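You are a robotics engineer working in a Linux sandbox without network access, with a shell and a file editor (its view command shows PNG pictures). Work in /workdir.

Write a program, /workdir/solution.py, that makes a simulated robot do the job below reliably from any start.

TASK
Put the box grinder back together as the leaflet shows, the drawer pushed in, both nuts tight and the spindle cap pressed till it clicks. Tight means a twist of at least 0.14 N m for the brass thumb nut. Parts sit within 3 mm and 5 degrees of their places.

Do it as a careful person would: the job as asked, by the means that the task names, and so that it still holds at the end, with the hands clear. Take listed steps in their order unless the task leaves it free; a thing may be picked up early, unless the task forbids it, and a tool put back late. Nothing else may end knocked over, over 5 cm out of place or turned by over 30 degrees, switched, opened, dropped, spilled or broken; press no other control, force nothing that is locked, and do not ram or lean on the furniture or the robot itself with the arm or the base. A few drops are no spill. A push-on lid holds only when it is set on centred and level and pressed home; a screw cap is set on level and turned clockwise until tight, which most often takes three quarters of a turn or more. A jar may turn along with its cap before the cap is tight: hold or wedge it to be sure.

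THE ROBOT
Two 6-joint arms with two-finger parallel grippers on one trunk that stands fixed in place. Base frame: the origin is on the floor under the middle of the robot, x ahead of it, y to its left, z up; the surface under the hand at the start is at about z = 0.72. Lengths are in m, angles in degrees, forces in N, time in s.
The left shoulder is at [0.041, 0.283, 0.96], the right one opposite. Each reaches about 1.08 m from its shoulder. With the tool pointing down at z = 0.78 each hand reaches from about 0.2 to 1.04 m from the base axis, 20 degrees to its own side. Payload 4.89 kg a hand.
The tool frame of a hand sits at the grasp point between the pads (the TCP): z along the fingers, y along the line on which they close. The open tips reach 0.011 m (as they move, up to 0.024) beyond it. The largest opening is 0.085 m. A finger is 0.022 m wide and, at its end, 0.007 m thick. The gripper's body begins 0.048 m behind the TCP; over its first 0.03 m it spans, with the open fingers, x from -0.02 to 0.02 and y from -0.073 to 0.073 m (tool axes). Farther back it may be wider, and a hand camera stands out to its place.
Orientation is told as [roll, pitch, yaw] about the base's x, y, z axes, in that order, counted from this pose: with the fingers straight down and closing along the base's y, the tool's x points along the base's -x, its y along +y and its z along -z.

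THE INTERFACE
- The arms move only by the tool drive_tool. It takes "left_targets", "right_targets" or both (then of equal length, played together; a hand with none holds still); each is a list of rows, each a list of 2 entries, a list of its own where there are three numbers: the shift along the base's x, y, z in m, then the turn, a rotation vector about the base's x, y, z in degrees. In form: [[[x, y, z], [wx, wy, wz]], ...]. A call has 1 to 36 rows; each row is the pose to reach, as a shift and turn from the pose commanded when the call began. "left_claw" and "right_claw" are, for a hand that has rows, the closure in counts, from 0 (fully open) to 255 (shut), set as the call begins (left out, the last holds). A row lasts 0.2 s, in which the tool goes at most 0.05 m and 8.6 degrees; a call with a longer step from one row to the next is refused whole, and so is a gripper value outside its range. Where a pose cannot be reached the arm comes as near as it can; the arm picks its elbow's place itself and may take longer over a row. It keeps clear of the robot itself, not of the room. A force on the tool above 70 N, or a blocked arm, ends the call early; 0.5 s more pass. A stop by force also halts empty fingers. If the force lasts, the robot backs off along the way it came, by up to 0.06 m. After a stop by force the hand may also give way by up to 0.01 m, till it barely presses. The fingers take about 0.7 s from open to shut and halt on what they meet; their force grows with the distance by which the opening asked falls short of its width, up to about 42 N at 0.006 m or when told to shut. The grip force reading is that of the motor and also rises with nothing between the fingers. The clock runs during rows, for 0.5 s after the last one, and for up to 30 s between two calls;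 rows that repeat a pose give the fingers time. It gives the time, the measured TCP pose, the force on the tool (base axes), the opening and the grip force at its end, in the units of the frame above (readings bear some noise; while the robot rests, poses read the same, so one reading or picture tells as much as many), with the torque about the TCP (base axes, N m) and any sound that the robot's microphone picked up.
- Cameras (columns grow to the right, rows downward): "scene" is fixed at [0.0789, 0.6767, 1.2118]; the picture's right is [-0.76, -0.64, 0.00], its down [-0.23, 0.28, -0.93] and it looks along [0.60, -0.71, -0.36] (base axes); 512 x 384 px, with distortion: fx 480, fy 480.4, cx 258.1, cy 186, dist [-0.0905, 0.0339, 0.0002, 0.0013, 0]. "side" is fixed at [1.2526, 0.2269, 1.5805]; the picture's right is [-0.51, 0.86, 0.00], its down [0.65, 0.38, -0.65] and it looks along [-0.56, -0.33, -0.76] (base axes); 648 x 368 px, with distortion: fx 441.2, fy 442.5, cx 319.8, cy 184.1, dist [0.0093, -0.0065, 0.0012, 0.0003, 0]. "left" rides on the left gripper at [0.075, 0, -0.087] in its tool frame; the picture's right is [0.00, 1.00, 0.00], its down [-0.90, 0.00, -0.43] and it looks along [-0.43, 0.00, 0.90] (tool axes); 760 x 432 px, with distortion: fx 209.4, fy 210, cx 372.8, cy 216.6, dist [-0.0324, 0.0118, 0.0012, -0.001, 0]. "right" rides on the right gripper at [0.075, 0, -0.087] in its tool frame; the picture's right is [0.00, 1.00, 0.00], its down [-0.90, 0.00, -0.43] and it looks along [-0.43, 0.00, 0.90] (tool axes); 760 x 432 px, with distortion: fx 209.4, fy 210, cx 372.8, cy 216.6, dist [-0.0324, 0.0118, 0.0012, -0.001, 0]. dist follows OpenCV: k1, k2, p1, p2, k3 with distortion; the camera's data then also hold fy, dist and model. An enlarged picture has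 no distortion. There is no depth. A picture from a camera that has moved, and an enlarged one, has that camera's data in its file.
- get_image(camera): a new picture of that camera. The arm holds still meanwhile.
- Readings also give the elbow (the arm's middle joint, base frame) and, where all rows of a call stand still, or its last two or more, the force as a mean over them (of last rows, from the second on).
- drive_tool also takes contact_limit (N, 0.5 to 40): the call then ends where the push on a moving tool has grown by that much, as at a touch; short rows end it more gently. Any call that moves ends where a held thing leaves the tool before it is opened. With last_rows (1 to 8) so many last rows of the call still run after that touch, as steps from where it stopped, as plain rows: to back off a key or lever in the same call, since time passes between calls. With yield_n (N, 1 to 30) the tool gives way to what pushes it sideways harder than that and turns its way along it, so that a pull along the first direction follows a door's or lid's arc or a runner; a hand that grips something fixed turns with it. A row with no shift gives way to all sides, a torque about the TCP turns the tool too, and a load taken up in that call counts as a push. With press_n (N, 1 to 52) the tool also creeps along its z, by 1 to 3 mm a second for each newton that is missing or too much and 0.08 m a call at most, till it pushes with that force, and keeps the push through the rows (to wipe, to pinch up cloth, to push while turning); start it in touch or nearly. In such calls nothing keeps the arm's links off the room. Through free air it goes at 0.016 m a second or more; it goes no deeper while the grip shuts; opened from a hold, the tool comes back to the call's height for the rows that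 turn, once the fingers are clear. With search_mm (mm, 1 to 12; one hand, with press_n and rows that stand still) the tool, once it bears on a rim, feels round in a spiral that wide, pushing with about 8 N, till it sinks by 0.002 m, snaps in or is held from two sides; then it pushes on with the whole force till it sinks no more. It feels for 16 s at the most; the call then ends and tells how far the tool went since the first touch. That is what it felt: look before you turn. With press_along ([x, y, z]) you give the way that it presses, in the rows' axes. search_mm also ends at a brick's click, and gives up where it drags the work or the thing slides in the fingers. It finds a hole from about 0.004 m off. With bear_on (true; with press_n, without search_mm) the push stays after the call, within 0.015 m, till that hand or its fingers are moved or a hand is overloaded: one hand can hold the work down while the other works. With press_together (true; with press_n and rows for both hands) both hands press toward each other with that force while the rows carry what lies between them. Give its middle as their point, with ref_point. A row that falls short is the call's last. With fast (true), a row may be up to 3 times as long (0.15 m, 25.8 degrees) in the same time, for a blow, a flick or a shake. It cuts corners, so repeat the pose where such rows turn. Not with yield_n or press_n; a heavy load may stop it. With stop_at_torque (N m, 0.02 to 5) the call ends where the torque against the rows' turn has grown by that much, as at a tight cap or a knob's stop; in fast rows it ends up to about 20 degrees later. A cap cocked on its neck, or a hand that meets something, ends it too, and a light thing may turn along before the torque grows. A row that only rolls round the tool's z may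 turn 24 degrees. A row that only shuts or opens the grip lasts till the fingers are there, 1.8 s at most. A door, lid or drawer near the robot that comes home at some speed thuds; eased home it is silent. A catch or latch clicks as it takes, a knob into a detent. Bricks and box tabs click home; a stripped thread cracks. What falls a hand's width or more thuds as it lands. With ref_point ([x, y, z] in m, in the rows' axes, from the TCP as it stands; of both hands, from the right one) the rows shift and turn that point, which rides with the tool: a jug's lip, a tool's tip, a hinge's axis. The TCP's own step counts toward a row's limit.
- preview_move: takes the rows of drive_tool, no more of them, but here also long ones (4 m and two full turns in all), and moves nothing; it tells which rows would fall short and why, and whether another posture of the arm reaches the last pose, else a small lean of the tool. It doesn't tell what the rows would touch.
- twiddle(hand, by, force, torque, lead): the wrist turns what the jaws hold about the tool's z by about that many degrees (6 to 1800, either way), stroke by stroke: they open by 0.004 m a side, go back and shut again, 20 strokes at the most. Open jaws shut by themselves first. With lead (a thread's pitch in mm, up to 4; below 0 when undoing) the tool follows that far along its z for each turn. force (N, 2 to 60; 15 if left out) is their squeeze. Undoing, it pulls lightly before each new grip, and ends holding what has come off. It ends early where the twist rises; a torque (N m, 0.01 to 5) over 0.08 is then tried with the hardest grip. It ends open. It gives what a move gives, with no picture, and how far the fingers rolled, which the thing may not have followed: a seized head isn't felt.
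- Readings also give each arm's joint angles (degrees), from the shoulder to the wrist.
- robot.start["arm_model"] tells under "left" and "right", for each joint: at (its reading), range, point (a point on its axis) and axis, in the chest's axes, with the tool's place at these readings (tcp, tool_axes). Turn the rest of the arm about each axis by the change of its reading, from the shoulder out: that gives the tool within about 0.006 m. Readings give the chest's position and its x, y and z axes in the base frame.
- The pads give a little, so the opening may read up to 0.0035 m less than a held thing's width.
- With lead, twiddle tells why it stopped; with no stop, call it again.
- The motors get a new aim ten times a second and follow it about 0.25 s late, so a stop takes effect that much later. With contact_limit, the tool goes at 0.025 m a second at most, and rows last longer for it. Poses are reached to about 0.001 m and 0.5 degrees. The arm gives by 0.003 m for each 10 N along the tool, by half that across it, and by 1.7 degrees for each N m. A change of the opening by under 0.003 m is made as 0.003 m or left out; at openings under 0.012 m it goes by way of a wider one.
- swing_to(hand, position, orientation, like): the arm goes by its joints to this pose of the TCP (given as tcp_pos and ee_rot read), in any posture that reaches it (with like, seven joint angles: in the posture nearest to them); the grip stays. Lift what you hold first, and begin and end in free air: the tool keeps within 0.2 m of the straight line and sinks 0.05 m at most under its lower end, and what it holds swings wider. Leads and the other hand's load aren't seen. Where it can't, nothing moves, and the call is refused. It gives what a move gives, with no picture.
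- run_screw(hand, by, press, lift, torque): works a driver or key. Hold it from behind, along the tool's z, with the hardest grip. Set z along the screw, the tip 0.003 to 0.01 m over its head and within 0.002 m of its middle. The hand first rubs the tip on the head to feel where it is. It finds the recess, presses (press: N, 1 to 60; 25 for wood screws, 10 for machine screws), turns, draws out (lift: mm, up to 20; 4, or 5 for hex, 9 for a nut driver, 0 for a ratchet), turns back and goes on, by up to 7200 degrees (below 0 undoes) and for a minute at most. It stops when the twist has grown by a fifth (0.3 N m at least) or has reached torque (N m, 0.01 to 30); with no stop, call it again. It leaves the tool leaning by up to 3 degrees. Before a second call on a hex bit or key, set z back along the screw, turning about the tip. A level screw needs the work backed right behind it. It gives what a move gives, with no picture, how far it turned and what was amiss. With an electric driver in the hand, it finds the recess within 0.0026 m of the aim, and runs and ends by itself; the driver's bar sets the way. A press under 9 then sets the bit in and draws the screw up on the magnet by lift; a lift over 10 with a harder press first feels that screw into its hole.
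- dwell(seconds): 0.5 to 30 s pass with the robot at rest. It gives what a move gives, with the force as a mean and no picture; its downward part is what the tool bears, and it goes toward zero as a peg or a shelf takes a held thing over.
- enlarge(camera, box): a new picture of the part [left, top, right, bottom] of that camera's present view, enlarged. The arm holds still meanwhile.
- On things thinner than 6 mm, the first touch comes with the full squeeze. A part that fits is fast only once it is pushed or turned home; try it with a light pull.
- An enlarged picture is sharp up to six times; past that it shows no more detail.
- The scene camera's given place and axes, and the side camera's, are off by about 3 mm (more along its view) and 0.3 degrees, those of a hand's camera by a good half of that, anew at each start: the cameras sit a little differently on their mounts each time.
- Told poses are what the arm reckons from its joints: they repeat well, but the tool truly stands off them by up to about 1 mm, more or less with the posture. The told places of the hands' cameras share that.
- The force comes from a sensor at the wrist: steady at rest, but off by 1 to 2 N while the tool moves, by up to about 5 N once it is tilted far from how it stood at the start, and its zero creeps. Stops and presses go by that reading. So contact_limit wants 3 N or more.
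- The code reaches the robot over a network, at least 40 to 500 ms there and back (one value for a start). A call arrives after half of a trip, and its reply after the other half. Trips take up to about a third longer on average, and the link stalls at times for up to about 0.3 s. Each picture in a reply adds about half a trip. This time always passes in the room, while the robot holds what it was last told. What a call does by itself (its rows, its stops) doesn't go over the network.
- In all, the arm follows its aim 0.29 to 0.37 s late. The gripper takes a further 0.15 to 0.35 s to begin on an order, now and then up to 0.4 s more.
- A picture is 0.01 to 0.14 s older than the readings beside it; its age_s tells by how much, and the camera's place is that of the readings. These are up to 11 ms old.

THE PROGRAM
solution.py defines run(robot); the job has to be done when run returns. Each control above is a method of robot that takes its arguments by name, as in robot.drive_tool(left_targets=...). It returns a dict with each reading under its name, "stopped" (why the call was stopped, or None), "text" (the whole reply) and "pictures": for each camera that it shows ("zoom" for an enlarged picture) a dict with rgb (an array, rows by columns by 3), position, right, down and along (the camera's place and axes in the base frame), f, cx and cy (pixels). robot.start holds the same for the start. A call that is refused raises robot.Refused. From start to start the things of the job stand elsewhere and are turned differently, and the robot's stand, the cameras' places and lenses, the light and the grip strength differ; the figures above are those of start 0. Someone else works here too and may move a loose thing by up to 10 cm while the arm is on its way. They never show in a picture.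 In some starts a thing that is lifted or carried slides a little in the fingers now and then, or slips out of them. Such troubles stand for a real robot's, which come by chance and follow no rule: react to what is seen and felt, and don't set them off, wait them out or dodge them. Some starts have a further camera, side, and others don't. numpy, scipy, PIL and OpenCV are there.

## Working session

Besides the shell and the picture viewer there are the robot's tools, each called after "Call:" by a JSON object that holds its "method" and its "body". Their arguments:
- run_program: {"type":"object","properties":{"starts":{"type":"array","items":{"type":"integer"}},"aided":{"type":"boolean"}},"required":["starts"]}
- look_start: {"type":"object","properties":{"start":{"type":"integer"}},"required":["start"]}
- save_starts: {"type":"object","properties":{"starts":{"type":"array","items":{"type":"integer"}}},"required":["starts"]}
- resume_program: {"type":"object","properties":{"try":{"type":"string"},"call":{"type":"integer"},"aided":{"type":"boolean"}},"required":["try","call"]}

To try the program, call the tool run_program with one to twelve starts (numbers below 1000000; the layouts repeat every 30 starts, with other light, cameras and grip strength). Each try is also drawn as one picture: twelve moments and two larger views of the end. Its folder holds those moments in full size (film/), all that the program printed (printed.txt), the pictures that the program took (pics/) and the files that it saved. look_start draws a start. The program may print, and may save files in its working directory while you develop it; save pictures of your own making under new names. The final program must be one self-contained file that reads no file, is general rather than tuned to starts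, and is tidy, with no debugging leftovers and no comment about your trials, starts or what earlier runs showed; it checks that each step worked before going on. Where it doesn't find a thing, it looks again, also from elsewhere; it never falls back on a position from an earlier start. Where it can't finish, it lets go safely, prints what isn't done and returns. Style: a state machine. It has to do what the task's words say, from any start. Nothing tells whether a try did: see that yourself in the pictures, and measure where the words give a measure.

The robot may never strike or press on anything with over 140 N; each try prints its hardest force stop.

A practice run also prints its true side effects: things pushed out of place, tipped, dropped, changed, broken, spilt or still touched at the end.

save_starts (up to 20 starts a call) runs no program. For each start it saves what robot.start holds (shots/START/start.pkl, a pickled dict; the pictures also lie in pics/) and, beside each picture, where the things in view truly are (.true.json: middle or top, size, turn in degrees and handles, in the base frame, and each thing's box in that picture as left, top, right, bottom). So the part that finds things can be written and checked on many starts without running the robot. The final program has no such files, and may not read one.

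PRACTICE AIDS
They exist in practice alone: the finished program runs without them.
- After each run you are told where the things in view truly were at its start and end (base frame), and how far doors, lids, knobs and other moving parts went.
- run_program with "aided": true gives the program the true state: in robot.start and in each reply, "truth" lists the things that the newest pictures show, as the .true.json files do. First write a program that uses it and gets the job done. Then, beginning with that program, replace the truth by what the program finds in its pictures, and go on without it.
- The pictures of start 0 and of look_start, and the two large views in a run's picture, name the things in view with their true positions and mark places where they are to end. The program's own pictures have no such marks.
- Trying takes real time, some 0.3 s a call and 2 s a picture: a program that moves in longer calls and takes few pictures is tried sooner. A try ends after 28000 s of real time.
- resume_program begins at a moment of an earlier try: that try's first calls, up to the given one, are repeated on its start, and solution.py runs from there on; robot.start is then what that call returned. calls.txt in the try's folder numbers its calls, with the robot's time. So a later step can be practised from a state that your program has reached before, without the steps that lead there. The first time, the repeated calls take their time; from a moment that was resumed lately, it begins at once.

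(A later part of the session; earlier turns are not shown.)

View /workdir/runs/039_start170/film.png

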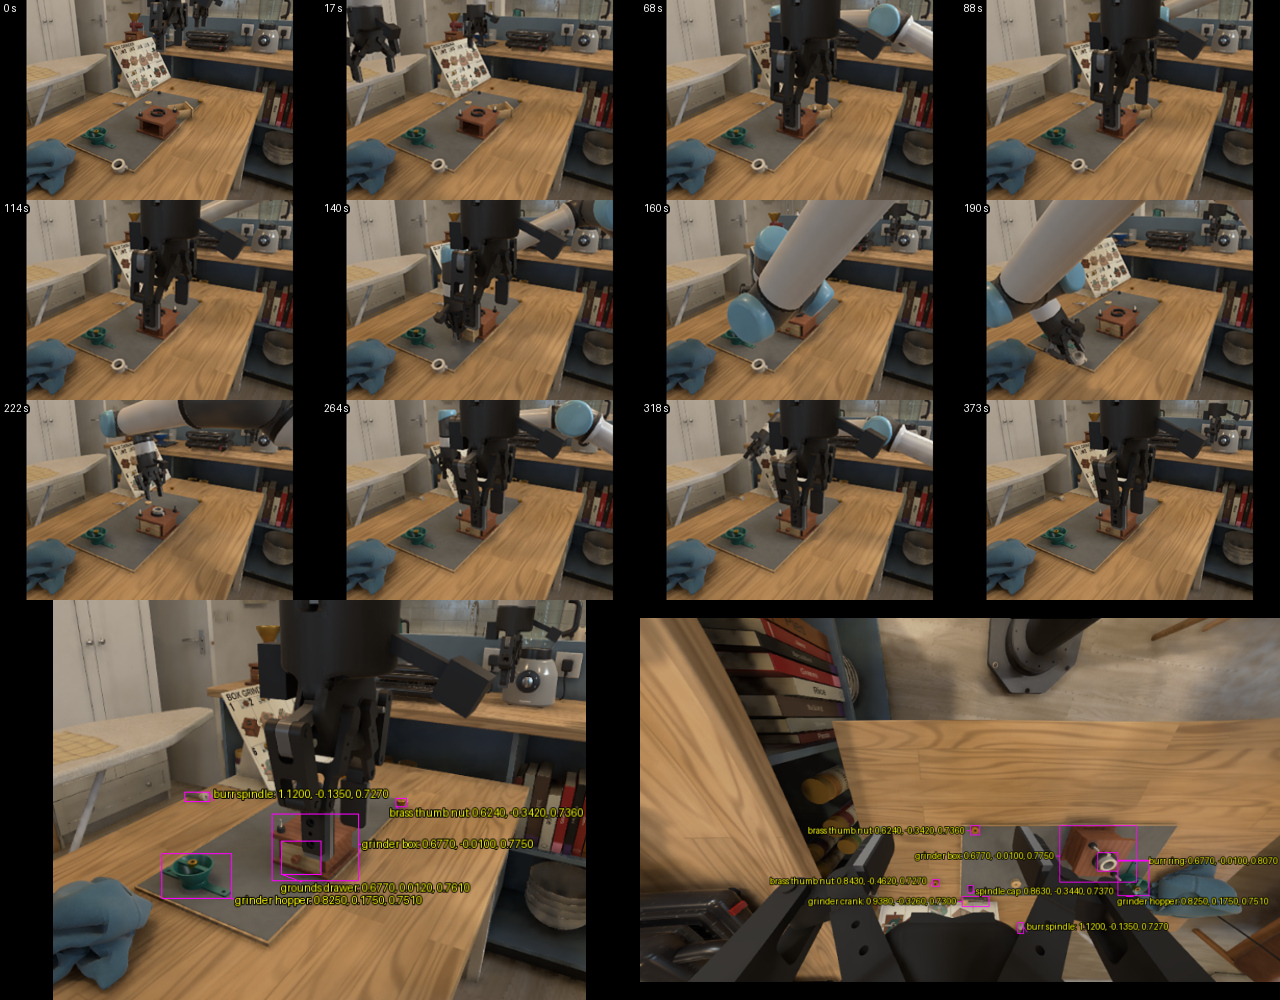

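```bash
cd /workdir && ls runs/039_start170 runs/039_start170/film; sed -n 95,160p runs/039_start170/calls.txt | cut -c1-200; cat src/h_plan.py
```

```text
runs/039_start170:
calls.txt
film
film.png
pics
printed.txt
solution.py

runs/039_start170/film:
00_0s.png
01_17s.png
02_68s.png
03_88s.png
04_114s.png
05_140s.png
06_160s.png
07_190s.png
08_222s.png
09_264s.png
10_318s.png
11_373s.png
95 220.4 s drive_tool
96 222.3 s drive_tool
97 222.7 s enlarge
98 223.3 s enlarge
99 227.6 s drive_tool
100 232.4 s drive_tool
101 232.8 s enlarge
102 235.1 s drive_tool
103 235.5 s enlarge
104 241.5 s drive_tool
105 242.0 s enlarge
106 243.7 s drive_tool
107 246.0 s drive_tool
108 247.8 s drive_tool
109 250.3 s drive_tool
110 250.7 s enlarge
111 253.5 s drive_tool
112 255.7 s drive_tool
113 257.8 s drive_tool
114 258.3 s enlarge
115 263.7 s drive_tool
116 264.1 s enlarge
117 269.1 s drive_tool
118 269.5 s enlarge
119 274.7 s drive_tool
120 275.1 s enlarge
121 282.9 s drive_tool
122 283.4 s enlarge
123 286.7 s drive_tool
124 287.1 s enlarge
125 293.4 s drive_tool
126 295.5 s drive_tool
127 295.9 s enlarge
128 298.9 s drive_tool
129 299.3 s enlarge
130 305.5 s drive_tool
131 308.2 s drive_tool
132 308.7 s enlarge
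133 311.6 s drive_tool
134 312.0 s enlarge
135 318.3 s drive_tool
136 321.4 s drive_tool
137 321.8 s enlarge
138 325.2 s drive_tool
139 325.6 s enlarge
140 331.7 s drive_tool
141 333.4 s drive_tool
142 333.9 s enlarge
143 336.7 s drive_tool
144 337.2 s enlarge
145 343.4 s drive_tool
146 344.9 s drive_tool
147 345.3 s enlarge
148 348.2 s drive_tool
149 348.6 s enlarge
150 354.8 s drive_tool
151 357.9 s drive_tool
152 358.3 s enlarge
153 361.7 s drive_tool
154 362.1 s enlarge
155 368.3 s drive_tool
156 373.1 s drive_tool


# ---------------------------------------------------------------- planning grips and places

Grip = collections.namedtuple('Grip', 'point width spins depth cost')
Hold = collections.namedtuple('Hold', 'tool width cost')
Seat = collections.namedtuple('Seat', 'places yaws way entry lead short lean')

# Where a part may be pinched: a point and the width there, the turns of the closing line about the part's z,
# and how far the finger tips reach past the point (mm, degrees).
GRIPS = dict(box=[Grip((0, 0, 73.5), 55.7, [a + b for a in (0, 180) for b in range(-45, 46, 15)], 4.5, 0)],
             drawer=[Grip((0, -18, 32), 70, (90, 270), 7, 0)],
             ring=[Grip((0, 0, 16), 40, range(15, 180, 30), 4, 0), Grip((0, 0, 10), 40, (90,), 4, 2),
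                   Grip((0, 0, 6), 40, (15, 165), 4, 3)],
             spindle=[Grip((0, 0, 40), 13, (0,), 6, 0), Grip((0, 0, 45), 13, (0,), 5, .5)],
             hopper=[Grip((0, 0, 38), 17, (0,), 5.5, 0)],
             nut=[Grip((0, 0, 9), 21.8, (0,), 5, 0), Grip((0, 0, 6), 21.8, (0,), 3, 2)],
             crank=[Grip((0, 0, 7.5), 17.8, (0, 180), 5, 0), Grip((72, 0, 18), 22, range(0, 360, 15), 6, 2),
                    Grip((72, 0, 10), 22, (0, 180), 5, 3)],
             cap=[Grip((0, 0, 6), 18, (0,), 3.5, 0)])
LOOKS_ALIKE = dict(box=360, drawer=360, ring=180, spindle=15, hopper=180, nut=15, crank=360, cap=15)  # after this turn

# For a part that can't be laid on its side once it lies upside down: its directions that point up
# when it leans far enough to topple there.
TOPPLES = dict(crank=[(.17, y, -.72) for y in (-.67, .67)])

# Where a part belongs in the box's frame, at which turns, and the way in; how far out it first touches, how far out
# it is clear of everything, and how far out it may be let go (mm); how much the tool may lean from its axis (degrees).
SEATS = dict(drawer=Seat([(0, -21.5, BOX_FLOOR)], (0,), Y, 85, 116, 3, 25),
             ring=Seat([(0, 0, BOX_TOP)], (0, 180), -Z, 10, 36, 1.3, 20),
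             spindle=Seat([(0, 0, 58)], range(0, 360, 15), -Z, 20, 45, 1.5, 62),
             hopper=Seat([(0, 0, 77.3)], (45, 225), -Z, 36, 82, 1.3, 20),
             nut=Seat([(STUD, STUD, 81.5), (-STUD, -STUD, 81.5)], range(0, 360, 15), -Z, 12, 50, 7.5, 4),
             crank=Seat([(0, 0, 121.5)], range(0, 360, 90), -Z, 25, 42, 1.3, 20),
             cap=Seat([(0, 0, 137)], range(0, 360, 15), -Z, 9, 31, 3.5, 20))
MOST_TILT = 62          # of the tool, from pointing down
MOST_SWEEP = 160        # of the wrist in one stroke
APPROACH, LIFT = .045, .03


class Goal:
    """A place for a part, in the frame of its host if it has one, and the way out from there."""

    def __init__(self, host, placing, out, cost=0.0):
        self.host, self.placing, self.out, self.cost = host, placing, out, cost

    def pose(self, share=0.0):
        T = shifted(self.placing, share * self.out)
        return self.host.pose @ T if self.host else T


def opening_for(width):
    return min(OPEN, width + .012)


@functools.lru_cache(None)
def holds_of(kind):
    """The poses of the tool in a part's frame at which it can pinch the part, the handiest first."""
    holds = []
    for grip in GRIPS[kind]:
        leans = np.arange(-180, 180, 7.5 if kind == 'spindle' else 15)
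        if kind in ('box', 'drawer', 'hopper'):
            leans = (0, 10, -10, 20, -20)
        for spin, lean, side, share in itertools.product(grip.spins, leans, (0, 4, -4), (1, .6, .2)):
            R = turn(spin * Z) @ turn(lean * Y) @ DOWN
            tcp = np.array(grip.point) * MM + R @ [side * MM, 0, grip.depth * share * MM - tip_reach(grip.width * MM)]
            cost = grip.cost + abs(lean) / 40 + abs(side) / 4 + 2 * (1 - share)
            holds.append(Hold(pose(tcp, R), grip.width * MM, cost + (kind == 'ring') * abs(wrap(spin, 180)) / 60))
    return sorted(holds, key=lambda hold: hold.cost)


@functools.lru_cache(None)
def fits_between_pads(kind, i):
    hold = holds_of(kind)[i]
    points = apply(inv(hold.tool), SHAPES[kind].skin)
    return all(gripper_shape(round(width / MM)).distance(points).min() > .7 * MM
               for width in (hold.width + .003, opening_for(hold.width)))


def can_seat(kind, tool):
    """Whether a part can be put in with the tool at this pose in its frame."""
    on_axis = dict(nut=1.5, crank=20).get(kind, np.inf) * MM
    return angle(tool[:3, 2], -Z) < SEATS[kind].lean and np.hypot(*tool[:2, 3]) < on_axis


def sits(thing):
    """Whether a part on the box is in its place."""
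    seat, T = SEATS[thing.kind], thing.placing
    yaw = min(abs(wrap(heading(T[:3, 0]) - yaw)) for yaw in seat.yaws) if len(seat.yaws) <= 2 else 0
    return np.linalg.norm(T[:3, 3] / MM - seat.places, axis=1).min() < 2.3 and max(yaw, angle(T[:3, 2], Z)) < 4


class Planner:
    def __init__(self, world, arms):
        self.world, self.arms = world, arms
        self.hemmed_in = []     # parts that can't be gripped, perhaps for the box

    def room_for(self, *things):
        return Room(self.world, [t for t in self.world.things.values() if t in things or t.host in things])

    def loose_parts(self):
        return [t for t in self.world.things.values() if t.kind in SEATS and t.host is None and t.pose is not None]

    # ------------------------------------------------------------ places

    def seats(self, thing):
        """The poses in which a part may be let go on the box."""
        seat, box = SEATS[thing.kind], self.world['box']
        if thing.kind == 'drawer':
            return [Goal(box, pose(MM * (seat.places[0] - out * seat.way)),
                         MM * ((out - seat.lead) * seat.way + 4 * Z), (out - 36) / 3)
                    for out in range(36, 47, 2)]
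        if thing.kind in ('crank', 'cap'):
            bearer, top = ('spindle', .08) if thing.kind == 'crank' else ('crank', .014)
            under = self.world[bearer].placing
            place = [*apply(under, top * Z)[:2], seat.places[0][2] * MM]
            return [Goal(box, pose(place, turn(yaw * Z)), seat.lead * MM * Z, abs(yaw) / 90 * (thing.kind == 'crank'))
                    for yaw in wrap(heading(under[:3, 0]) + np.array(seat.yaws))]
        taken = [t.placing[:3, 3] for t in self.world.things.values()
                 if t.kind == thing.kind and t.host is box and t is not thing]
        places = [p for p in np.array(seat.places) * MM if all(np.linalg.norm(p - q) > .03 for q in taken)]
        return [Goal(box, pose(p, turn(yaw * Z)), -seat.way * seat.lead * MM) for p in places for yaw in seat.yaws]

    def plan_of_others(self, thing):
        """Where the other things stand, seen from above."""
        points = self.room_for(thing).points
        return np.unique(np.round(points[points[:, 2] < self.world.table + .2, :2] / .006), axis=0) * .006

    def level_spots(self, radius, rim):
        """Places on the board, or on the table within some distance of its near edge, with this much level room."""
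        x, y = np.mgrid[-.15 - rim:.15:.015, -.3:.301:.015].reshape(2, -1)
        spots = apply(self.world.board, np.stack([x, y, 0 * x], 1))
        spots = spots[np.abs(self.world.off_board(spots)) > radius]
        spots[:, 2] = self.world.floor(spots)
        return spots

    def free_spot(self, thing):
        """A roomy place to set a part down, which both arms reach easily."""
        spots = self.level_spots(thing.shape.radius + .012, thing.shape.radius + .07)
        room = cKDTree(self.plan_of_others(thing)).query(spots[:, :2])[0]
        stretch = np.max([np.linalg.norm((spots - arm.base)[:, :2], axis=1) for arm in self.arms], axis=0)
        return spots[np.argmax(np.minimum(room, .16) - np.maximum(stretch - .76, 0) - .1 * stretch)]

    def rests(self, thing, attitudes):
        """Poses in which to set a part down for a new grip, for some attitudes with their costs."""
        spot, shape, goals = self.free_spot(thing), thing.shape, []
        for R, cost in attitudes:
            T = self.world.resting(shape, pose(spot - R @ shape.middle, R))
            goals += [Goal(None, shifted(T, drop * MM * Z), LIFT * Z, cost + drop / 2) for drop in (0, 1.5, 3, 4.5)]
        return goals

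    def workable(self, B, others, spare=0.0):
        """Whether the drawer has a free way into the box at this pose, and the arms reach the places of all parts."""
        todo = self.loose_parts()
        if any(np.linalg.norm(thing.middle - B[:3, 3]) < .27 + spare for thing in self.hemmed_in):
            return False
        if self.world['drawer'] in todo:
            x, y = ((others - B[:2, 3]) @ B[:2, :2]).T
            if ((np.abs(x) < .062 + spare) & (y < 0) & (y > -.205 - spare)).any():
                return False
        for thing in todo:
            seat = SEATS[thing.kind]
            arm = min(self.arms, key=lambda arm: np.linalg.norm(thing.middle - arm.base))
            for place in seat.places:
                point = apply(B, MM * (place - seat.lead * seat.way + GRIPS[thing.kind][0].point)) + .025 * Z
                if np.hypot(*(point - arm.base)[:2]) > arm.range_at(round(point[2], 2)) - .01 - spare:
                    return False
        return True

    def box_should_move(self):
        """Whether the box stands badly for the work, can still be taken by its collar, and has a better place."""
        box = self.world['box']
        if self.world['spindle'].host is box or any(self.world.over_box(thing.middle) for thing in self.loose_parts()):
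            return False
        self.hemmed_in = [thing for thing in self.loose_parts() if not self.can_pick(thing)]
        others = self.room_for(box, self.world['drawer']).points[:, :2]
        return not self.workable(box.pose, others) and bool(self.box_places())

    def box_places(self, most=6):
        """Poses of the box that suit the rest of the work, the least change first."""
        world, box = self.world, self.world['box']
        others = self.plan_of_others(box)
        in_the_way = self.room_for(box, world['drawer']).points[::3, :2]
        spots = np.vstack([box.pose[:3, 3], self.level_spots(.066, .1)])
        spots = spots[cKDTree(others).query(spots[:, :2])[0] > .085]
        yaws = np.arange(-180, 180, 15)
        costs = np.linalg.norm(spots - box.pose[:3, 3], axis=1) / .04 + np.maximum(np.abs(spots[:, 1]) - .15, 0) / .01
        costs = (costs + 6 * (world.off_board(spots) > 0))[:, None] + np.abs(yaws) / 90
        corners = np.array(list(itertools.product((-1, 1), (-1, 1), (0,)))) * BOX_SIDE * MM
        goals = []
        for i, j in zip(*np.unravel_index(np.argsort(costs, axis=None), costs.shape)):
            B = pose(spots[i], turn((heading(box.pose[:3, 0]) + yaws[j]) * Z))
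            beyond = np.maximum(np.abs((others - B[:2, 3]) @ B[:2, :2]) - BOX_SIDE * MM, 0)
            beside = np.linalg.norm(beyond, axis=1).min()
            if np.ptp(world.floor(apply(B, corners))) == 0 and beside > .022 and self.workable(B, in_the_way, .012):
                goals.append(Goal(None, B, .01 * Z, costs[i, j] + max(0, .05 - beside) / .01))
                if len(goals) >= 20 * most:
                    break
        return sorted(goals, key=lambda goal: goal.cost)[:most]

    def choices(self, thing):
        """Lists of goals for a thing, the best first: its own places; then, for a new grip, a roomy spot where it
        stands upright, lies with its top toward the robot, leans so that it topples the right way, or lies as it is."""
        if thing.kind == 'box':
            yield self.box_places()
            return
        yield self.seats(thing)
        if thing.kind != 'spindle':
            yield self.rests(thing, [(turn(yaw * Z), 0) for yaw in range(0, 360, 15)])
        sides = [turn_between(unit(up), Z) for up, _ in RESTS[thing.kind] if abs(up[2]) < .5]
        flips = (0, 180) if LOOKS_ALIKE[thing.kind] <= 180 else (0,)
        yield self.rests(thing, [(turn((180 + yaw - heading(R[:, 2])) * Z) @ R @ turn(flip * Z), abs(yaw) / 30)
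                                 for R in sides for flip in flips for yaw in range(-90, 91, 15)])
        leaning = [turn_between(unit(up), Z) for up in TOPPLES.get(thing.kind, ()) if thing.pose[2, 2] < -.5]
        for attitudes in (leaning, [thing.pose[:3, :3]]):
            yield self.rests(thing, [(turn(yaw * Z) @ R, 0) for R in attitudes for yaw in range(0, 360, 30)])

    # ------------------------------------------------------------ grips

    def strain(self, arm, T, width):
        """How awkward a tool pose is for the arm; inf if it is out of reach or too low."""
        tilt = angle(T[:3, 2], -Z)
        if tilt > MOST_TILT:
            return np.inf
        hull = np.vstack([gripper_shape(round(w / MM)).hull for w in (width, opening_for(width))])
        points = apply(T, hull)
        if (points[:, 2] - self.world.floor(points, .002) < MM + .05 * (tip_reach(width) - hull[:, 2])).any():
            return np.inf
        return (tilt / 35) ** 2 + arm.wrist_turn(T) / 150

    def easiest(self, room, arm, width, options):
        """Of some options (item, cost, tool poses, wanted clearance), the cheapest free one and its cost."""
        strained = [(cost + self.strain(arm, poses[0], width), item, poses, wanted)
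                    for item, cost, poses, wanted in options]
        best = np.inf, None
        for cost, item, poses, wanted in sorted(strained, key=first):
            if cost >= best[0]:
                break
            gap = np.inf if max(map(arm.wrist_turn, poses)) < np.inf else 0
            for T in poses:
                gap = min(gap, room.gap(arm, T, opening_for(width), .012) if gap > MM else 0)
            if gap > MM:
                best = min(best, (cost + max(0, wanted - gap) / .003, item), key=first)
        return best

    def best_goal(self, room, arm, thing, tool, width, goals):
        """The goal to which a part is most easily brought with the tool at this pose in its frame, and the cost."""
        retreat = tool @ pose(-APPROACH * Z)
        options = [(goal, goal.cost, [goal.pose(s) @ tool for s in (0, 1, .5)] + [goal.pose() @ retreat],
                    0 if goal.host else .01)
                   for goal in goals if not goal.host or can_seat(thing.kind, tool)]
        return self.easiest(room, arm, width, options)

    def best_pick(self, room, arm, thing, hold):
        """The look-alike pose of a part at which a hold is most easily taken, and the cost."""
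        T = thing.pose
        if LOOKS_ALIKE[thing.kind] < 90:
            T = T @ pose(R=turn(heading(T[2, :3]) * Z))
        options = []
        for spin in range(0, 360, LOOKS_ALIKE[thing.kind]):
            alike = T @ pose(R=turn(spin * Z))
            tool = alike @ hold.tool
            ways = (0 * Z, -APPROACH * tool[:3, 2], -APPROACH / 2 * tool[:3, 2], LIFT * Z)
            options.append((alike, 0, [shifted(tool, way) for way in ways], .01))
        return self.easiest(room, arm, hold.width, options)

    def can_pick(self, thing):
        room = self.room_for(thing)
        return any(self.best_pick(room, arm, thing, hold)[1] is not None and fits_between_pads(thing.kind, i)
                   for i, hold in enumerate(holds_of(thing.kind)) for arm in self.arms)

    def plan_pick(self, thing, shunned=()):
        """The arm, the hold and the thing's look-alike pose for a pick that brings the work furthest."""
        room, picks = self.room_for(thing), {}
        for goals in filter(None, self.choices(thing)):
            best, least = (np.inf, None), min(goal.cost for goal in goals)
            for (i, hold), arm in itertools.product(enumerate(holds_of(thing.kind)), self.arms):
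                cost = hold.cost + 2 * np.linalg.norm(thing.middle - arm.base) + 3 * shunned.count((arm, i))
                if cost + least >= best[0] - .3:
                    continue
                if (arm, i) not in picks:
                    picks[arm, i] = self.best_pick(room, arm, thing, hold)
                cost += picks[arm, i][0]
                if cost + least < best[0] and fits_between_pads(thing.kind, i):
                    cost += self.best_goal(room, arm, thing, hold.tool, hold.width, goals)[0]
                    best = min(best, (cost, (arm, i, picks[arm, i][1])), key=first)
            if best[1]:
                return best[1]
        raise Trouble(f'there is no way to take hold of the {thing.name}')

    def plan_place(self, arm, may_seat):
        """Where to bring the held thing, as it now sits between the pads."""
        thing = arm.held
        room = self.room_for(thing)
        for goals in self.choices(thing):
            allowed = [g for g in goals if may_seat or not g.host]
            goal = self.best_goal(room, arm, thing, inv(thing.placing), arm.width, allowed)[1]
            if goal:
                return goal
        raise Trouble(f'there is no place for the {thing.name}')

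    def plan_reach(self, near_arm, thing, paths, width, away):
        """The arm, and which of some tool paths in the box's frame, with which to work on a part there."""
        room, B = self.room_for(thing), self.world['box'].pose
        for arm in sorted(self.arms, key=lambda arm: arm is not near_arm):
            options = [(path, turn_size(B @ path[0], arm.pose) / 90,
                        [B @ shifted(T, k * away) for k in (0, 1) for T in path], 0)
                       for path in paths]
            path = self.easiest(room, arm, max(0, width - .012), options)[1]
            if path:
                return arm, path
        raise Trouble(f'there is no way to get at the {thing.name}')

    def plan_sweep(self, arm, thing, tool, width):
        """From which angle to which the tool can roll round a part, starting from this pose."""
        room = self.room_for(thing)

        def free(a):
            T = tool @ pose(R=turn(a * Z))
            return arm.wrist_turn(T) < np.inf and room.gap(arm, T, width) > MM

        back, on = (10 * len(list(itertools.takewhile(free, range(step, 20 * step, step)))) for step in (-10, 10))
        if back + on < 40:
            raise Trouble(f'there is no room to turn the {thing.name}')
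        start = -min(back, max(MOST_SWEEP / 2, MOST_SWEEP - on))
        return start, min(on, start + MOST_SWEEP)
```

```bash
cd /workdir && cat src/d_arm.py; sed -n 50,104p src/b_models.py; sed -n 122,180p src/b_models.py; cat exp/pl2.py; ls runs/039_start170/pics | tail -40 | tr '\n' ' '
```

```text
# ---------------------------------------------------------------- the arms

ROW_SHIFT, ROW_TURN, MOST_ROWS = .04, 8.0, 36


class Trouble(Exception):
    """A step did not work out."""


class Lost(Trouble):
    """Something can't be found, however long it is looked for."""


class Arm:
    """One arm with its gripper and its camera."""

    def __init__(self, robot, name):
        self.robot, self.name = robot, name
        model = robot.start['arm_model'][name]
        point, axis = np.array(model['point']), np.array(model['axis'])
        self.side = axis[0, 2]
        self.base = robot.start['chest position'] + point[0]
        self.upper, self.fore = (np.linalg.norm(np.cross(point[i] - point[j], axis[1])) for i, j in ((3, 1), (4, 3)))
        self.offset = (point[5] - point[0]) @ axis[1]
        self.wrist = abs((point[6] - point[5]) @ axis[5])
        self.hand = abs((model['tcp'] - point[5]) @ axis[6])
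        self.limits = np.array(model['range'])[[0, 1, 3, 4, 5, 6]]
        self.parking = pose((.42, -.4 * self.side, 1.05), DOWN)
        self.neighbour = self.bones(self.parking) * [1, -1, 1]      # the other arm, parked while this one works
        self.lens = robot.start['pictures'][name]
        self.read(robot.start)
        self.aim = self.pose                    # the pose last commanded, around which the tool comes to rest
        self.told_mounts = [inv(self.pose) @ camera_pose(self.lens)]
        self.mount = self.told_mounts[0]        # the camera in the tool frame
        self.tint = None                        # the colour of the work board in its pictures
        self.held = None                        # the thing between the fingers
        self.heard_click = False

    def read(self, reply):
        R = Rotation.from_euler('xyz', reply[self.name + '_ee_rot'], degrees=True).as_matrix() @ DOWN
        self.pose = self.reading = pose(reply[self.name + '_tcp_pos'], R)
        self.width = reply[self.name + '_gripper_width']
        self.force = np.array(reply.get(self.name + '_mean force', reply[self.name + '_force']))
        self.reply = reply

    def call(self, control, **arguments):
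        self.read(getattr(self.robot, control)(**arguments))
        self.aim = self.pose
        self.heard_click |= bool(re.search('heard:.*(click|snap)', self.reply['text']))
        if self.held and (self.width < .002 or 'left the tool' in self.reply['text']):
            thing, self.held = self.held, None
            thing.attach(None)
            raise Trouble(f'the {thing.name} has slipped out of the fingers')
        return self.reply

    # ------------------------------------------------------------ kinematics

    def posture(self, T):
        """Joint angles, and the places of elbow, wrist joints and flange, at a tool pose; None if out of reach."""
        t = T[:3, 2]
        inner = T[:3, 3] - self.hand * t
        v = inner - self.base
        if np.hypot(*v[:2]) < .25:
            return None
        azimuth = np.arctan2(v[1], v[0]) - np.arcsin(self.offset / np.hypot(*v[:2]))
        e = np.array([np.cos(azimuth), np.sin(azimuth), 0])
        n = np.array([-e[1], e[0], 0])
        roll = unit([-t[2] * n[1], t[2] * n[0], t[0] * n[1] - t[1] * n[0]])
        outer = inner - self.wrist * roll
        out, up = (outer - self.base) @ e, outer[2] - self.base[2]
        bend = (out ** 2 + up ** 2 - self.upper ** 2 - self.fore ** 2) / (2 * self.upper * self.fore)
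        if abs(bend) > np.cos(np.radians(16)) or abs(t @ n) > .9:
            return None
        elbow = np.arccos(bend)
        lift = np.arctan2(out, up) - np.arctan2(self.fore * np.sin(elbow), self.upper + self.fore * bend)
        pitch = np.arctan2(-roll[2], roll @ e)
        spin = np.arctan2(roll @ T[:3, 1], -roll @ T[:3, 0])
        q = np.degrees([self.side * azimuth, lift, elbow, lift + elbow - pitch,
                        np.pi / 2 - self.side * np.arcsin(t @ n), self.side * spin])
        if (q < self.limits[:, 0] + 4).any() or (q > self.limits[:, 1] - 4).any():
            return None
        joint = self.base + self.upper * (np.sin(lift) * e + np.cos(lift) * Z)
        return q, np.array([joint, outer - self.offset * n, outer, inner, T[:3, 3] - .19 * t])

    def bones(self, T):
        """Points along the whole arm at a tool pose."""
        joints = np.vstack([self.base, self.posture(T)[1], T[:3, 3]])
        return np.linspace(joints[:-1], joints[1:], 8).reshape(-1, 3)

    def reaches(self, T):
        return self.posture(T) is not None

    def wrist_turn(self, T):
        """How far the wrist is turned at a tool pose; inf unless the arm reaches it with a little to spare."""
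        posture = self.posture(shifted(T, .006 * unit(T[:3, 3] - self.base)))
        return abs(posture[0][5]) if posture and abs(posture[0][5]) < 168 else np.inf

    @functools.lru_cache(None)
    def range_at(self, height):
        """How far from the shoulder the tool gets at this height when it points down."""
        return max(d for d in np.arange(.4, 1.2, .005)
                   if self.reaches(pose([self.base[0] + d, self.base[1], height], DOWN)))

    def bearing(self, point):
        """The heading from the shoulder to a point."""
        return heading(point - self.base)

    def line(self, start, goal, shift=ROW_SHIFT, pivot=np.zeros(3)):
        """Poses from start to goal, rolling the way that the wrist allows; None if they are out of reach.
        The pivot, a point of the tool frame, goes in a straight line."""
        swing = turn_of(turn_between(start[:3, 2], goal[:3, 2]))
        roll = heading((turn(swing) @ start[:3, :3]).T @ goal[:3, 0])
        a, b = apply(start, pivot), apply(goal, pivot)
        for spin in (roll, roll - np.copysign(360, roll)):
            n = int(np.ceil(max(1, np.linalg.norm(b - a) / shift, np.hypot(spin, np.linalg.norm(swing)) / ROW_TURN)))
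            path = []
            for s in np.arange(n + 1) / n:
                R = turn(s * swing) @ start[:3, :3] @ turn(s * spin * Z)
                path.append(pose(a + s * (b - a) - R @ pivot, R))
            postures = [self.posture(T) for T in path]
            if all(postures[1:]) and np.abs(np.diff([p[0][5] for p in postures if p])).max(initial=0) < 90:
                return path[1:]
        return None

    # ------------------------------------------------------------ motion

    def rows(self, path):
        return [[(T[:3, 3] - self.aim[:3, 3]).tolist(), turn_of(T[:3, :3] @ self.aim[:3, :3].T).tolist()] for T in path]

    def follow(self, path, opening=None, **options):
        """Drive through these poses; tells why the arm stopped early, or None."""
        if opening is not None:
            options[self.name + '_claw'] = int(np.clip(round(254 * (1 - opening / OPEN)), 0, 255))
        while path:
            rows = list(itertools.takewhile(lambda row: np.linalg.norm(row[1]) < 170, self.rows(path[:MOST_ROWS])))
            if self.call('drive_tool', **{self.name + '_targets': rows}, **options)['stopped'] or 'press_n' in options:
                return self.reply['stopped']
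            end, path = path[len(rows) - 1], path[len(rows):]
            if np.linalg.norm((end - self.pose)[:3, 3]) > .007 or turn_size(end, self.pose) > 4:
                return 'it does not get there'
            self.aim = mean_pose([end] * 3 + [self.pose]) if np.linalg.norm(rows[-1][0]) > .004 else end
        return None

    def move(self, goal, speed=.2, **options):
        """Go straight to a pose."""
        pivot = self.held.placing[:3, 3] if self.held else np.zeros(3)
        path = self.line(self.aim, goal, min(ROW_SHIFT, speed * .2), pivot)
        if path is None:
            raise Trouble(f'the {self.name} arm does not reach there')
        return self.follow(path + [goal], **options)

    def set_opening(self, width):
        self.follow([self.aim], opening=width)

    def roll(self, T, end, opening, **options):
        """Set the opening, then roll round the z axis of a nearby pose, to this angle from it."""
        start = heading((inv(T) @ self.aim)[:3, 0])
        angles = np.linspace(start, end, int(abs(end - start) / 21) + 2)
        return self.follow([self.aim] + [T @ pose(R=turn(a * Z)) for a in angles], opening, **options)

    # ------------------------------------------------------------ the camera

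    def picture(self, points, zoom=6.0):
        """An enlarged picture that shows all these points."""
        q = apply(inv(self.pose @ self.mount), points)
        q = q[:, :2] / np.maximum(q[:, 2:], .02)
        r2 = np.minimum((q * q).sum(1, keepdims=True), 3)
        uv = q * (1 + self.lens['dist'][0] * r2 + self.lens['dist'][1] * r2 * r2) * self.lens['f']
        uv += [self.lens['cx'], self.lens['cy']]
        size = np.array(self.lens['rgb'].shape[1::-1])
        lo, hi = np.clip(uv.min(0), 0, size), np.clip(uv.max(0), 0, size)
        half = size / 2 * min(1, max(1 / zoom, *((hi - lo) / size)))
        middle = np.clip((lo + hi) / 2, half, size - half)
        box = [int(round(v)) for v in (*(middle - half), *(middle + half))]
        data = self.robot.enlarge(camera=self.name, box=box)['pictures']['zoom']
        self.told_mounts.append(inv(self.reading) @ camera_pose(data))
        self.pose = camera_pose(data) @ inv(mean_pose(self.told_mounts))
        return self.view(data, self.pose)

    def view(self, data, T):
        held = [(self.held.shape, T @ self.held.placing)] if self.held else []
        return View(data, T @ self.mount, [(gripper_shape(round(self.width / MM), False), T)] + held, self.tint)

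    def picture_of(self, point, radius):
        across = (self.pose @ self.mount)[:3, :2].T * radius
        return self.picture(point + np.vstack([across, -across]))

    def calibrate(self):
        """Learn from a picture of the open fingers how the camera really sits."""
        tip, side = tip_reach(OPEN), OPEN / 2 + .012
        corners = [[.011, side, tip + .005], [.011, -side, tip - .055], [.011, side, tip - .055]]
        view = self.picture(apply(self.pose, corners))
        view.solids = []
        self.mount = true_mount(view, self.pose, (self.width + OPEN) / 2)
    knob = [(0, 38.7), (4, 38.7), (4, 46.4), (7.9, 46.4), (7.9, 56), (6, 57.8), (0, 57.8)]
    return s.lathe(WALNUT, knob, (0, 0, 23.5), -Y).done()


def ring_shape():
    s = Shape(2).lathe(WHITE, [(12.9, 0), (20, 0), (20, 19.6), (12.9, 19.6)])
    s.spacing = 1
    return s.block(WHITE, 19.3, 26, -4.65, 4.65, 0, 8.9).block(WHITE, -19.3, -26, -4.65, 4.65, 0, 8.9).done()


def spindle_shape():
    s = Shape(1.5).rod(STEEL, 2.5, 0, 9)
    s.lathe(WHITE, [(0, 9), (12.1, 9), (12.1, 11.7), (6.5, 28), (0, 28)], smooth=(2,))
    s.lathe(STEEL, [(0, 28), (6.5, 28), (6.5, 49.8), (3.9, 49.8), (3.9, 62), (0, 62)])
    return s.block(STEEL, -2.82, 2.82, -2.82, 2.82, 62, 77).rod(STEEL, 2.35, 77, 86.5).done()


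def hopper_shape():
    s = Shape(2.5).lathe(GREEN, [(20.3, 0), (24.2, 0), (24.2, 9), (37.5, 37.4), (34.35, 37.4), (20.3, 9)])
    for k in (-1, 1):
        s.block(GREEN, 22.7 * k, 78.4 * k, -8.9, 8.9, 0, 3.1).block(GREEN, 7 * k, 33.5 * k, -5, 5, 32, 37.4)
    s.spacing = 1.5
    s.circle((68, 0, 3.1), 3.45).circle((-68, 0, 3.1), 3.45)
    return s.lathe(BRASS, [(4.25, 32), (8.5, 32), (8.5, 43), (4.25, 43)]).done()


def nut_shape():
    profile = [(3.3, 0), (6.8, 0), (6.8, 4), (11, 4.5), (11, 13.5), (10.5, 14), (3.8, 14), (3.3, 13.5)]
    return Shape(1.2).lathe(BRASS, profile).done()


def crank_shape():
    s = Shape(1.5).block(STEEL, -8.9, 8.9, -8.9, 8.9, 0, 13.6).block(STEEL, 8.9, 79.9, -5.9, 5.9, 0, 2.7)
    s.rectangle(-3, 3, -3, 3, 13.6).rectangle(-3, 3, -3, 3, 0, up=-1)
    return s.lathe(PINE, [(0, 5.7), (11, 5.7), (11, 27.8), (8, 30.8), (0, 30.8)], (72, 0, 0)).done()


def cap_shape():
    profile = [(2.6, 0), (9, 0), (9, 9.4), (8.4, 12.5), (4.5, 15.4), (0, 16.2), (0, 9), (2.4, 9)]
    return Shape(1.2).lathe(BLACK, profile, smooth=(4, 7)).done()


def doorway_shape():
    """Just those edges of the box that show where its opening is."""
    s = Shape(1.5).block(WALNUT, -36, 36, -50, 0, 0, 1, edges=False)
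    for x in (-36.2, 36.2):
        s.line((x, -51.8, BOX_FLOOR + 3), (x, -51.8, 50), -Y).line((x, -48, BOX_FLOOR + .1), (x, -20, BOX_FLOOR + .1))
    return s.done()


def square_shape():
    """The top of the spindle, with its square."""
    s = Shape(.5).block(STEEL, -2.82, 2.82, -2.82, 2.82, 62, 77.3)
    return s.lathe(STEEL, [(0, 77), (2.35, 77), (2.35, 86.1), (1.55, 86.9), (0, 86.9)]).done()


SHAPES = dict(doorway=doorway_shape(), square=square_shape(), stand=stand_shape(), board=board_shape(),
              leaflet=leaflet_shape(), box=box_shape(), drawer=drawer_shape(), ring=ring_shape(),
              spindle=spindle_shape(), hopper=hopper_shape(), nut=nut_shape(), crank=crank_shape(), cap=cap_shape())

# the ways in which a part can lie: its direction that points up, and after how many degrees it looks the same
RESTS = dict(box=[(Z, 180)], drawer=[(Z, 360)], hopper=[(Z, 180)], stand=[(Z, 0)],
             ring=[(Z, 180), (-Z, 180), (Y, 360), (1.2 * Y + X, 360), (1.2 * Y - X, 360)],
             spindle=[(Z, 0), (X - .13 * Z, 360)],
             nut=[(Z, 0), (-Z, 0), (X, 360), (X + Z, 360)],
             crank=[(Z, 360), (Y, 360), (-Y, 360), (.23 * X - Z, 360)],
             cap=[(Z, 0), (-Z, 0), (X, 360), (.6 * X - .8 * Z, 360)])


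# ---------------------------------------------------------------- the gripper, in the tool frame

OPEN = .0852
DOWN = np.diag([-1., 1., -1.])


def tip_reach(width):
    """How far the finger tips reach beyond the TCP at this opening."""
    return np.sqrt(.0575 ** 2 - (width / 2 - .0057) ** 2) - .033


@functools.lru_cache(None)
def gripper_shape(width_mm, with_camera=True):
    h, t = width_mm / 2, tip_reach(width_mm * MM) / MM
    s = Shape()
    for k in (-1, 1):
        for x, y0, y1, z0, z1 in ((11, h, h + 7.3, t - 37.5, t), (7.5, h + 7.3, h + 13.5, t - 37.5, t - 7.5),
                                  (14, h, h + 15, t - 56, t - 37.5), (14, h + 15, h + 31, t - 58, t - 43),
                                  (14, h + 10, 44 + .69 * h, t - 72, t - 58), (14, 30, 63 + .24 * h, -95, t - 72),
                                  (20, 5, h + 14, -80, t - 56)):
            s.block(BLACK, -x, x, y0 * k, y1 * k, z0, z1, edges=False)
    s.block(BLACK, -20, 20, -38, 38, -100, -48, edges=False).block(BLACK, -30, 30, -38, 38, -100, -80, edges=False)
    if with_camera:
        s.block(BLACK, -38, 38, -38, 38, -205, -100, edges=False)
        s.block(BLACK, -56, -30, -20, 20, -140, -84, edges=False)
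        s.block(BLACK, 38, 100, -18, 18, -126, -84, edges=False)
    return s.done()


def pads_shape(width):
    """The edges of the finger pads that the hand's own camera sees."""
    h, t = width / 2 / MM, tip_reach(width) / MM
    s = Shape(1.5)
    for k in (-1, 1):
        s.block(BLACK, -10, 10, (h + 1) * k, (h + 6) * k, t - 36, t - 4, edges=False)
        for a, b in (((11, 6.77, -36), (11, 6.77, -6)), ((11, 1.66, -36), (11, 1.66, -6)),
                     ((11, 2.1, -37.05), (11, 6.3, -37.05)), ((11, 2.2, -2.87), (11, 6.3, -2.87)),
                     ((-11, .15, -36), (-11, .15, -7)), ((-5, .15, .53), (5, .15, .53)),
                     ((-11, .2, -36.95), (-11, 1.6, -36.95))):
            s.line(*((np.array([a, b]) + [-.35, h, t]) * [1, k, 1]), X)
    return s.done()
# planner test: every way of lying, at random places
import sys,time; args=sys.argv[1:]; exec(open('/workdir/exp/ov.py').read().split("if __name__")[0])
class R: pass
run,call=args[0].split(':'); rng=np.random.default_rng(int(args[2]) if len(args)>2 else 0)
D=pickle.load(open(f'/workdir/runs/{run}/snap.pkl','rb')); r=R(); r.start=D['start']
for name in args[1].split(','):
  S0=next(S for S in (pickle.loads(D[k]) for k in sorted(k for k in D if k!='start')) if S['state']=='pick' and S['job'][1]==name)
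  for up,per in RESTS[name.split()[-1]][(int(call)):]:
    for rep in range(3):
        job=Job(r); W=job.world; P=job.planner; by={**W.things,None:None}
        for n,(p,h,f,d) in S0['things'].items(): W[n].placing,W[n].host,W[n].done=p,by[h],d
        W.table,W.board,W.clutter=S0['world']; t=W[name]; others=P.plan_of_others(t)
        while True:
            spot=apply(W.board,[rng.uniform(-.3,.15),rng.uniform(-.36,.3),0])
            if cKDTree(others).query(spot[:2])[0]>t.shape.radius+.02 and abs(W.off_board(spot))>t.shape.radius: break
        Rm=turn(rng.uniform(0,360)*Z)@turn_between(unit(up),Z); t.pose=W.resting(t.shape,pose(spot-Rm@t.shape.middle,Rm)); out=[]; t0=time.time()
        for k in range(5):
            try:
                arm,i,T=P.plan_pick(t); h=holds_of(t.kind)[i]; t.pose=T; arm.pose=T@h.tool; arm.width=h.width; tp=angle(arm.pose[:3,2],-Z)
                t.attach(arm); arm.held=t; g=P.plan_place(arm,True)
            except Trouble as e: out.append(f'!!{e}'); break
            arm.pose=g.pose()@h.tool; t.attach(g.host); arm.held=None
            out.append(f'{arm.name[0]}{tp:.0f}>{angle(arm.pose[:3,2],-Z):.0f} '+('SEAT' if g.host else f't{angle(t.pose[:3,2],Z):.0f} drop{W.headroom(t.shape,t.pose)*1e3:.0f}'))
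            if g.host: break
            u=t.pose[2,:3]; near=max((unit(v) for v,_ in RESTS[t.kind]),key=lambda v:v@u+.15*v[2])
            if LOOKS_ALIKE[t.kind]>90: t.pose=turned(t.pose,turn_between(t.pose[:3,:3]@near,Z),t.middle) if near@u>.5 and (near@u<.99) else t.pose
            t.pose=W.resting(t.shape,t.pose)
        print(name,np.round(up,1),(spot[:2]*1e3).round(),f'{time.time()-t0:.0f}s',' | '.join(out),flush=True)
129_zoom.json 129_zoom.png 135_zoom.json 135_zoom.png 139_zoom.json 139_zoom.png 142_zoom.json 142_zoom.png 144_zoom.json 144_zoom.png 146_zoom.json 146_zoom.png 149_zoom.json 149_zoom.png 151_zoom.json 151_zoom.png 154_zoom.json 154_zoom.png 157_zoom.json 157_zoom.png 160_zoom.json 160_zoom.png 162_zoom.json 162_zoom.png 166_zoom.json 166_zoom.png 168_zoom.json 168_zoom.png 171_zoom.json 171_zoom.png 174_zoom.json 174_zoom.png 177_zoom.json 177_zoom.png 179_zoom.json 179_zoom.png 183_zoom.json 183_zoom.png 185_zoom.json 185_zoom.png 
```

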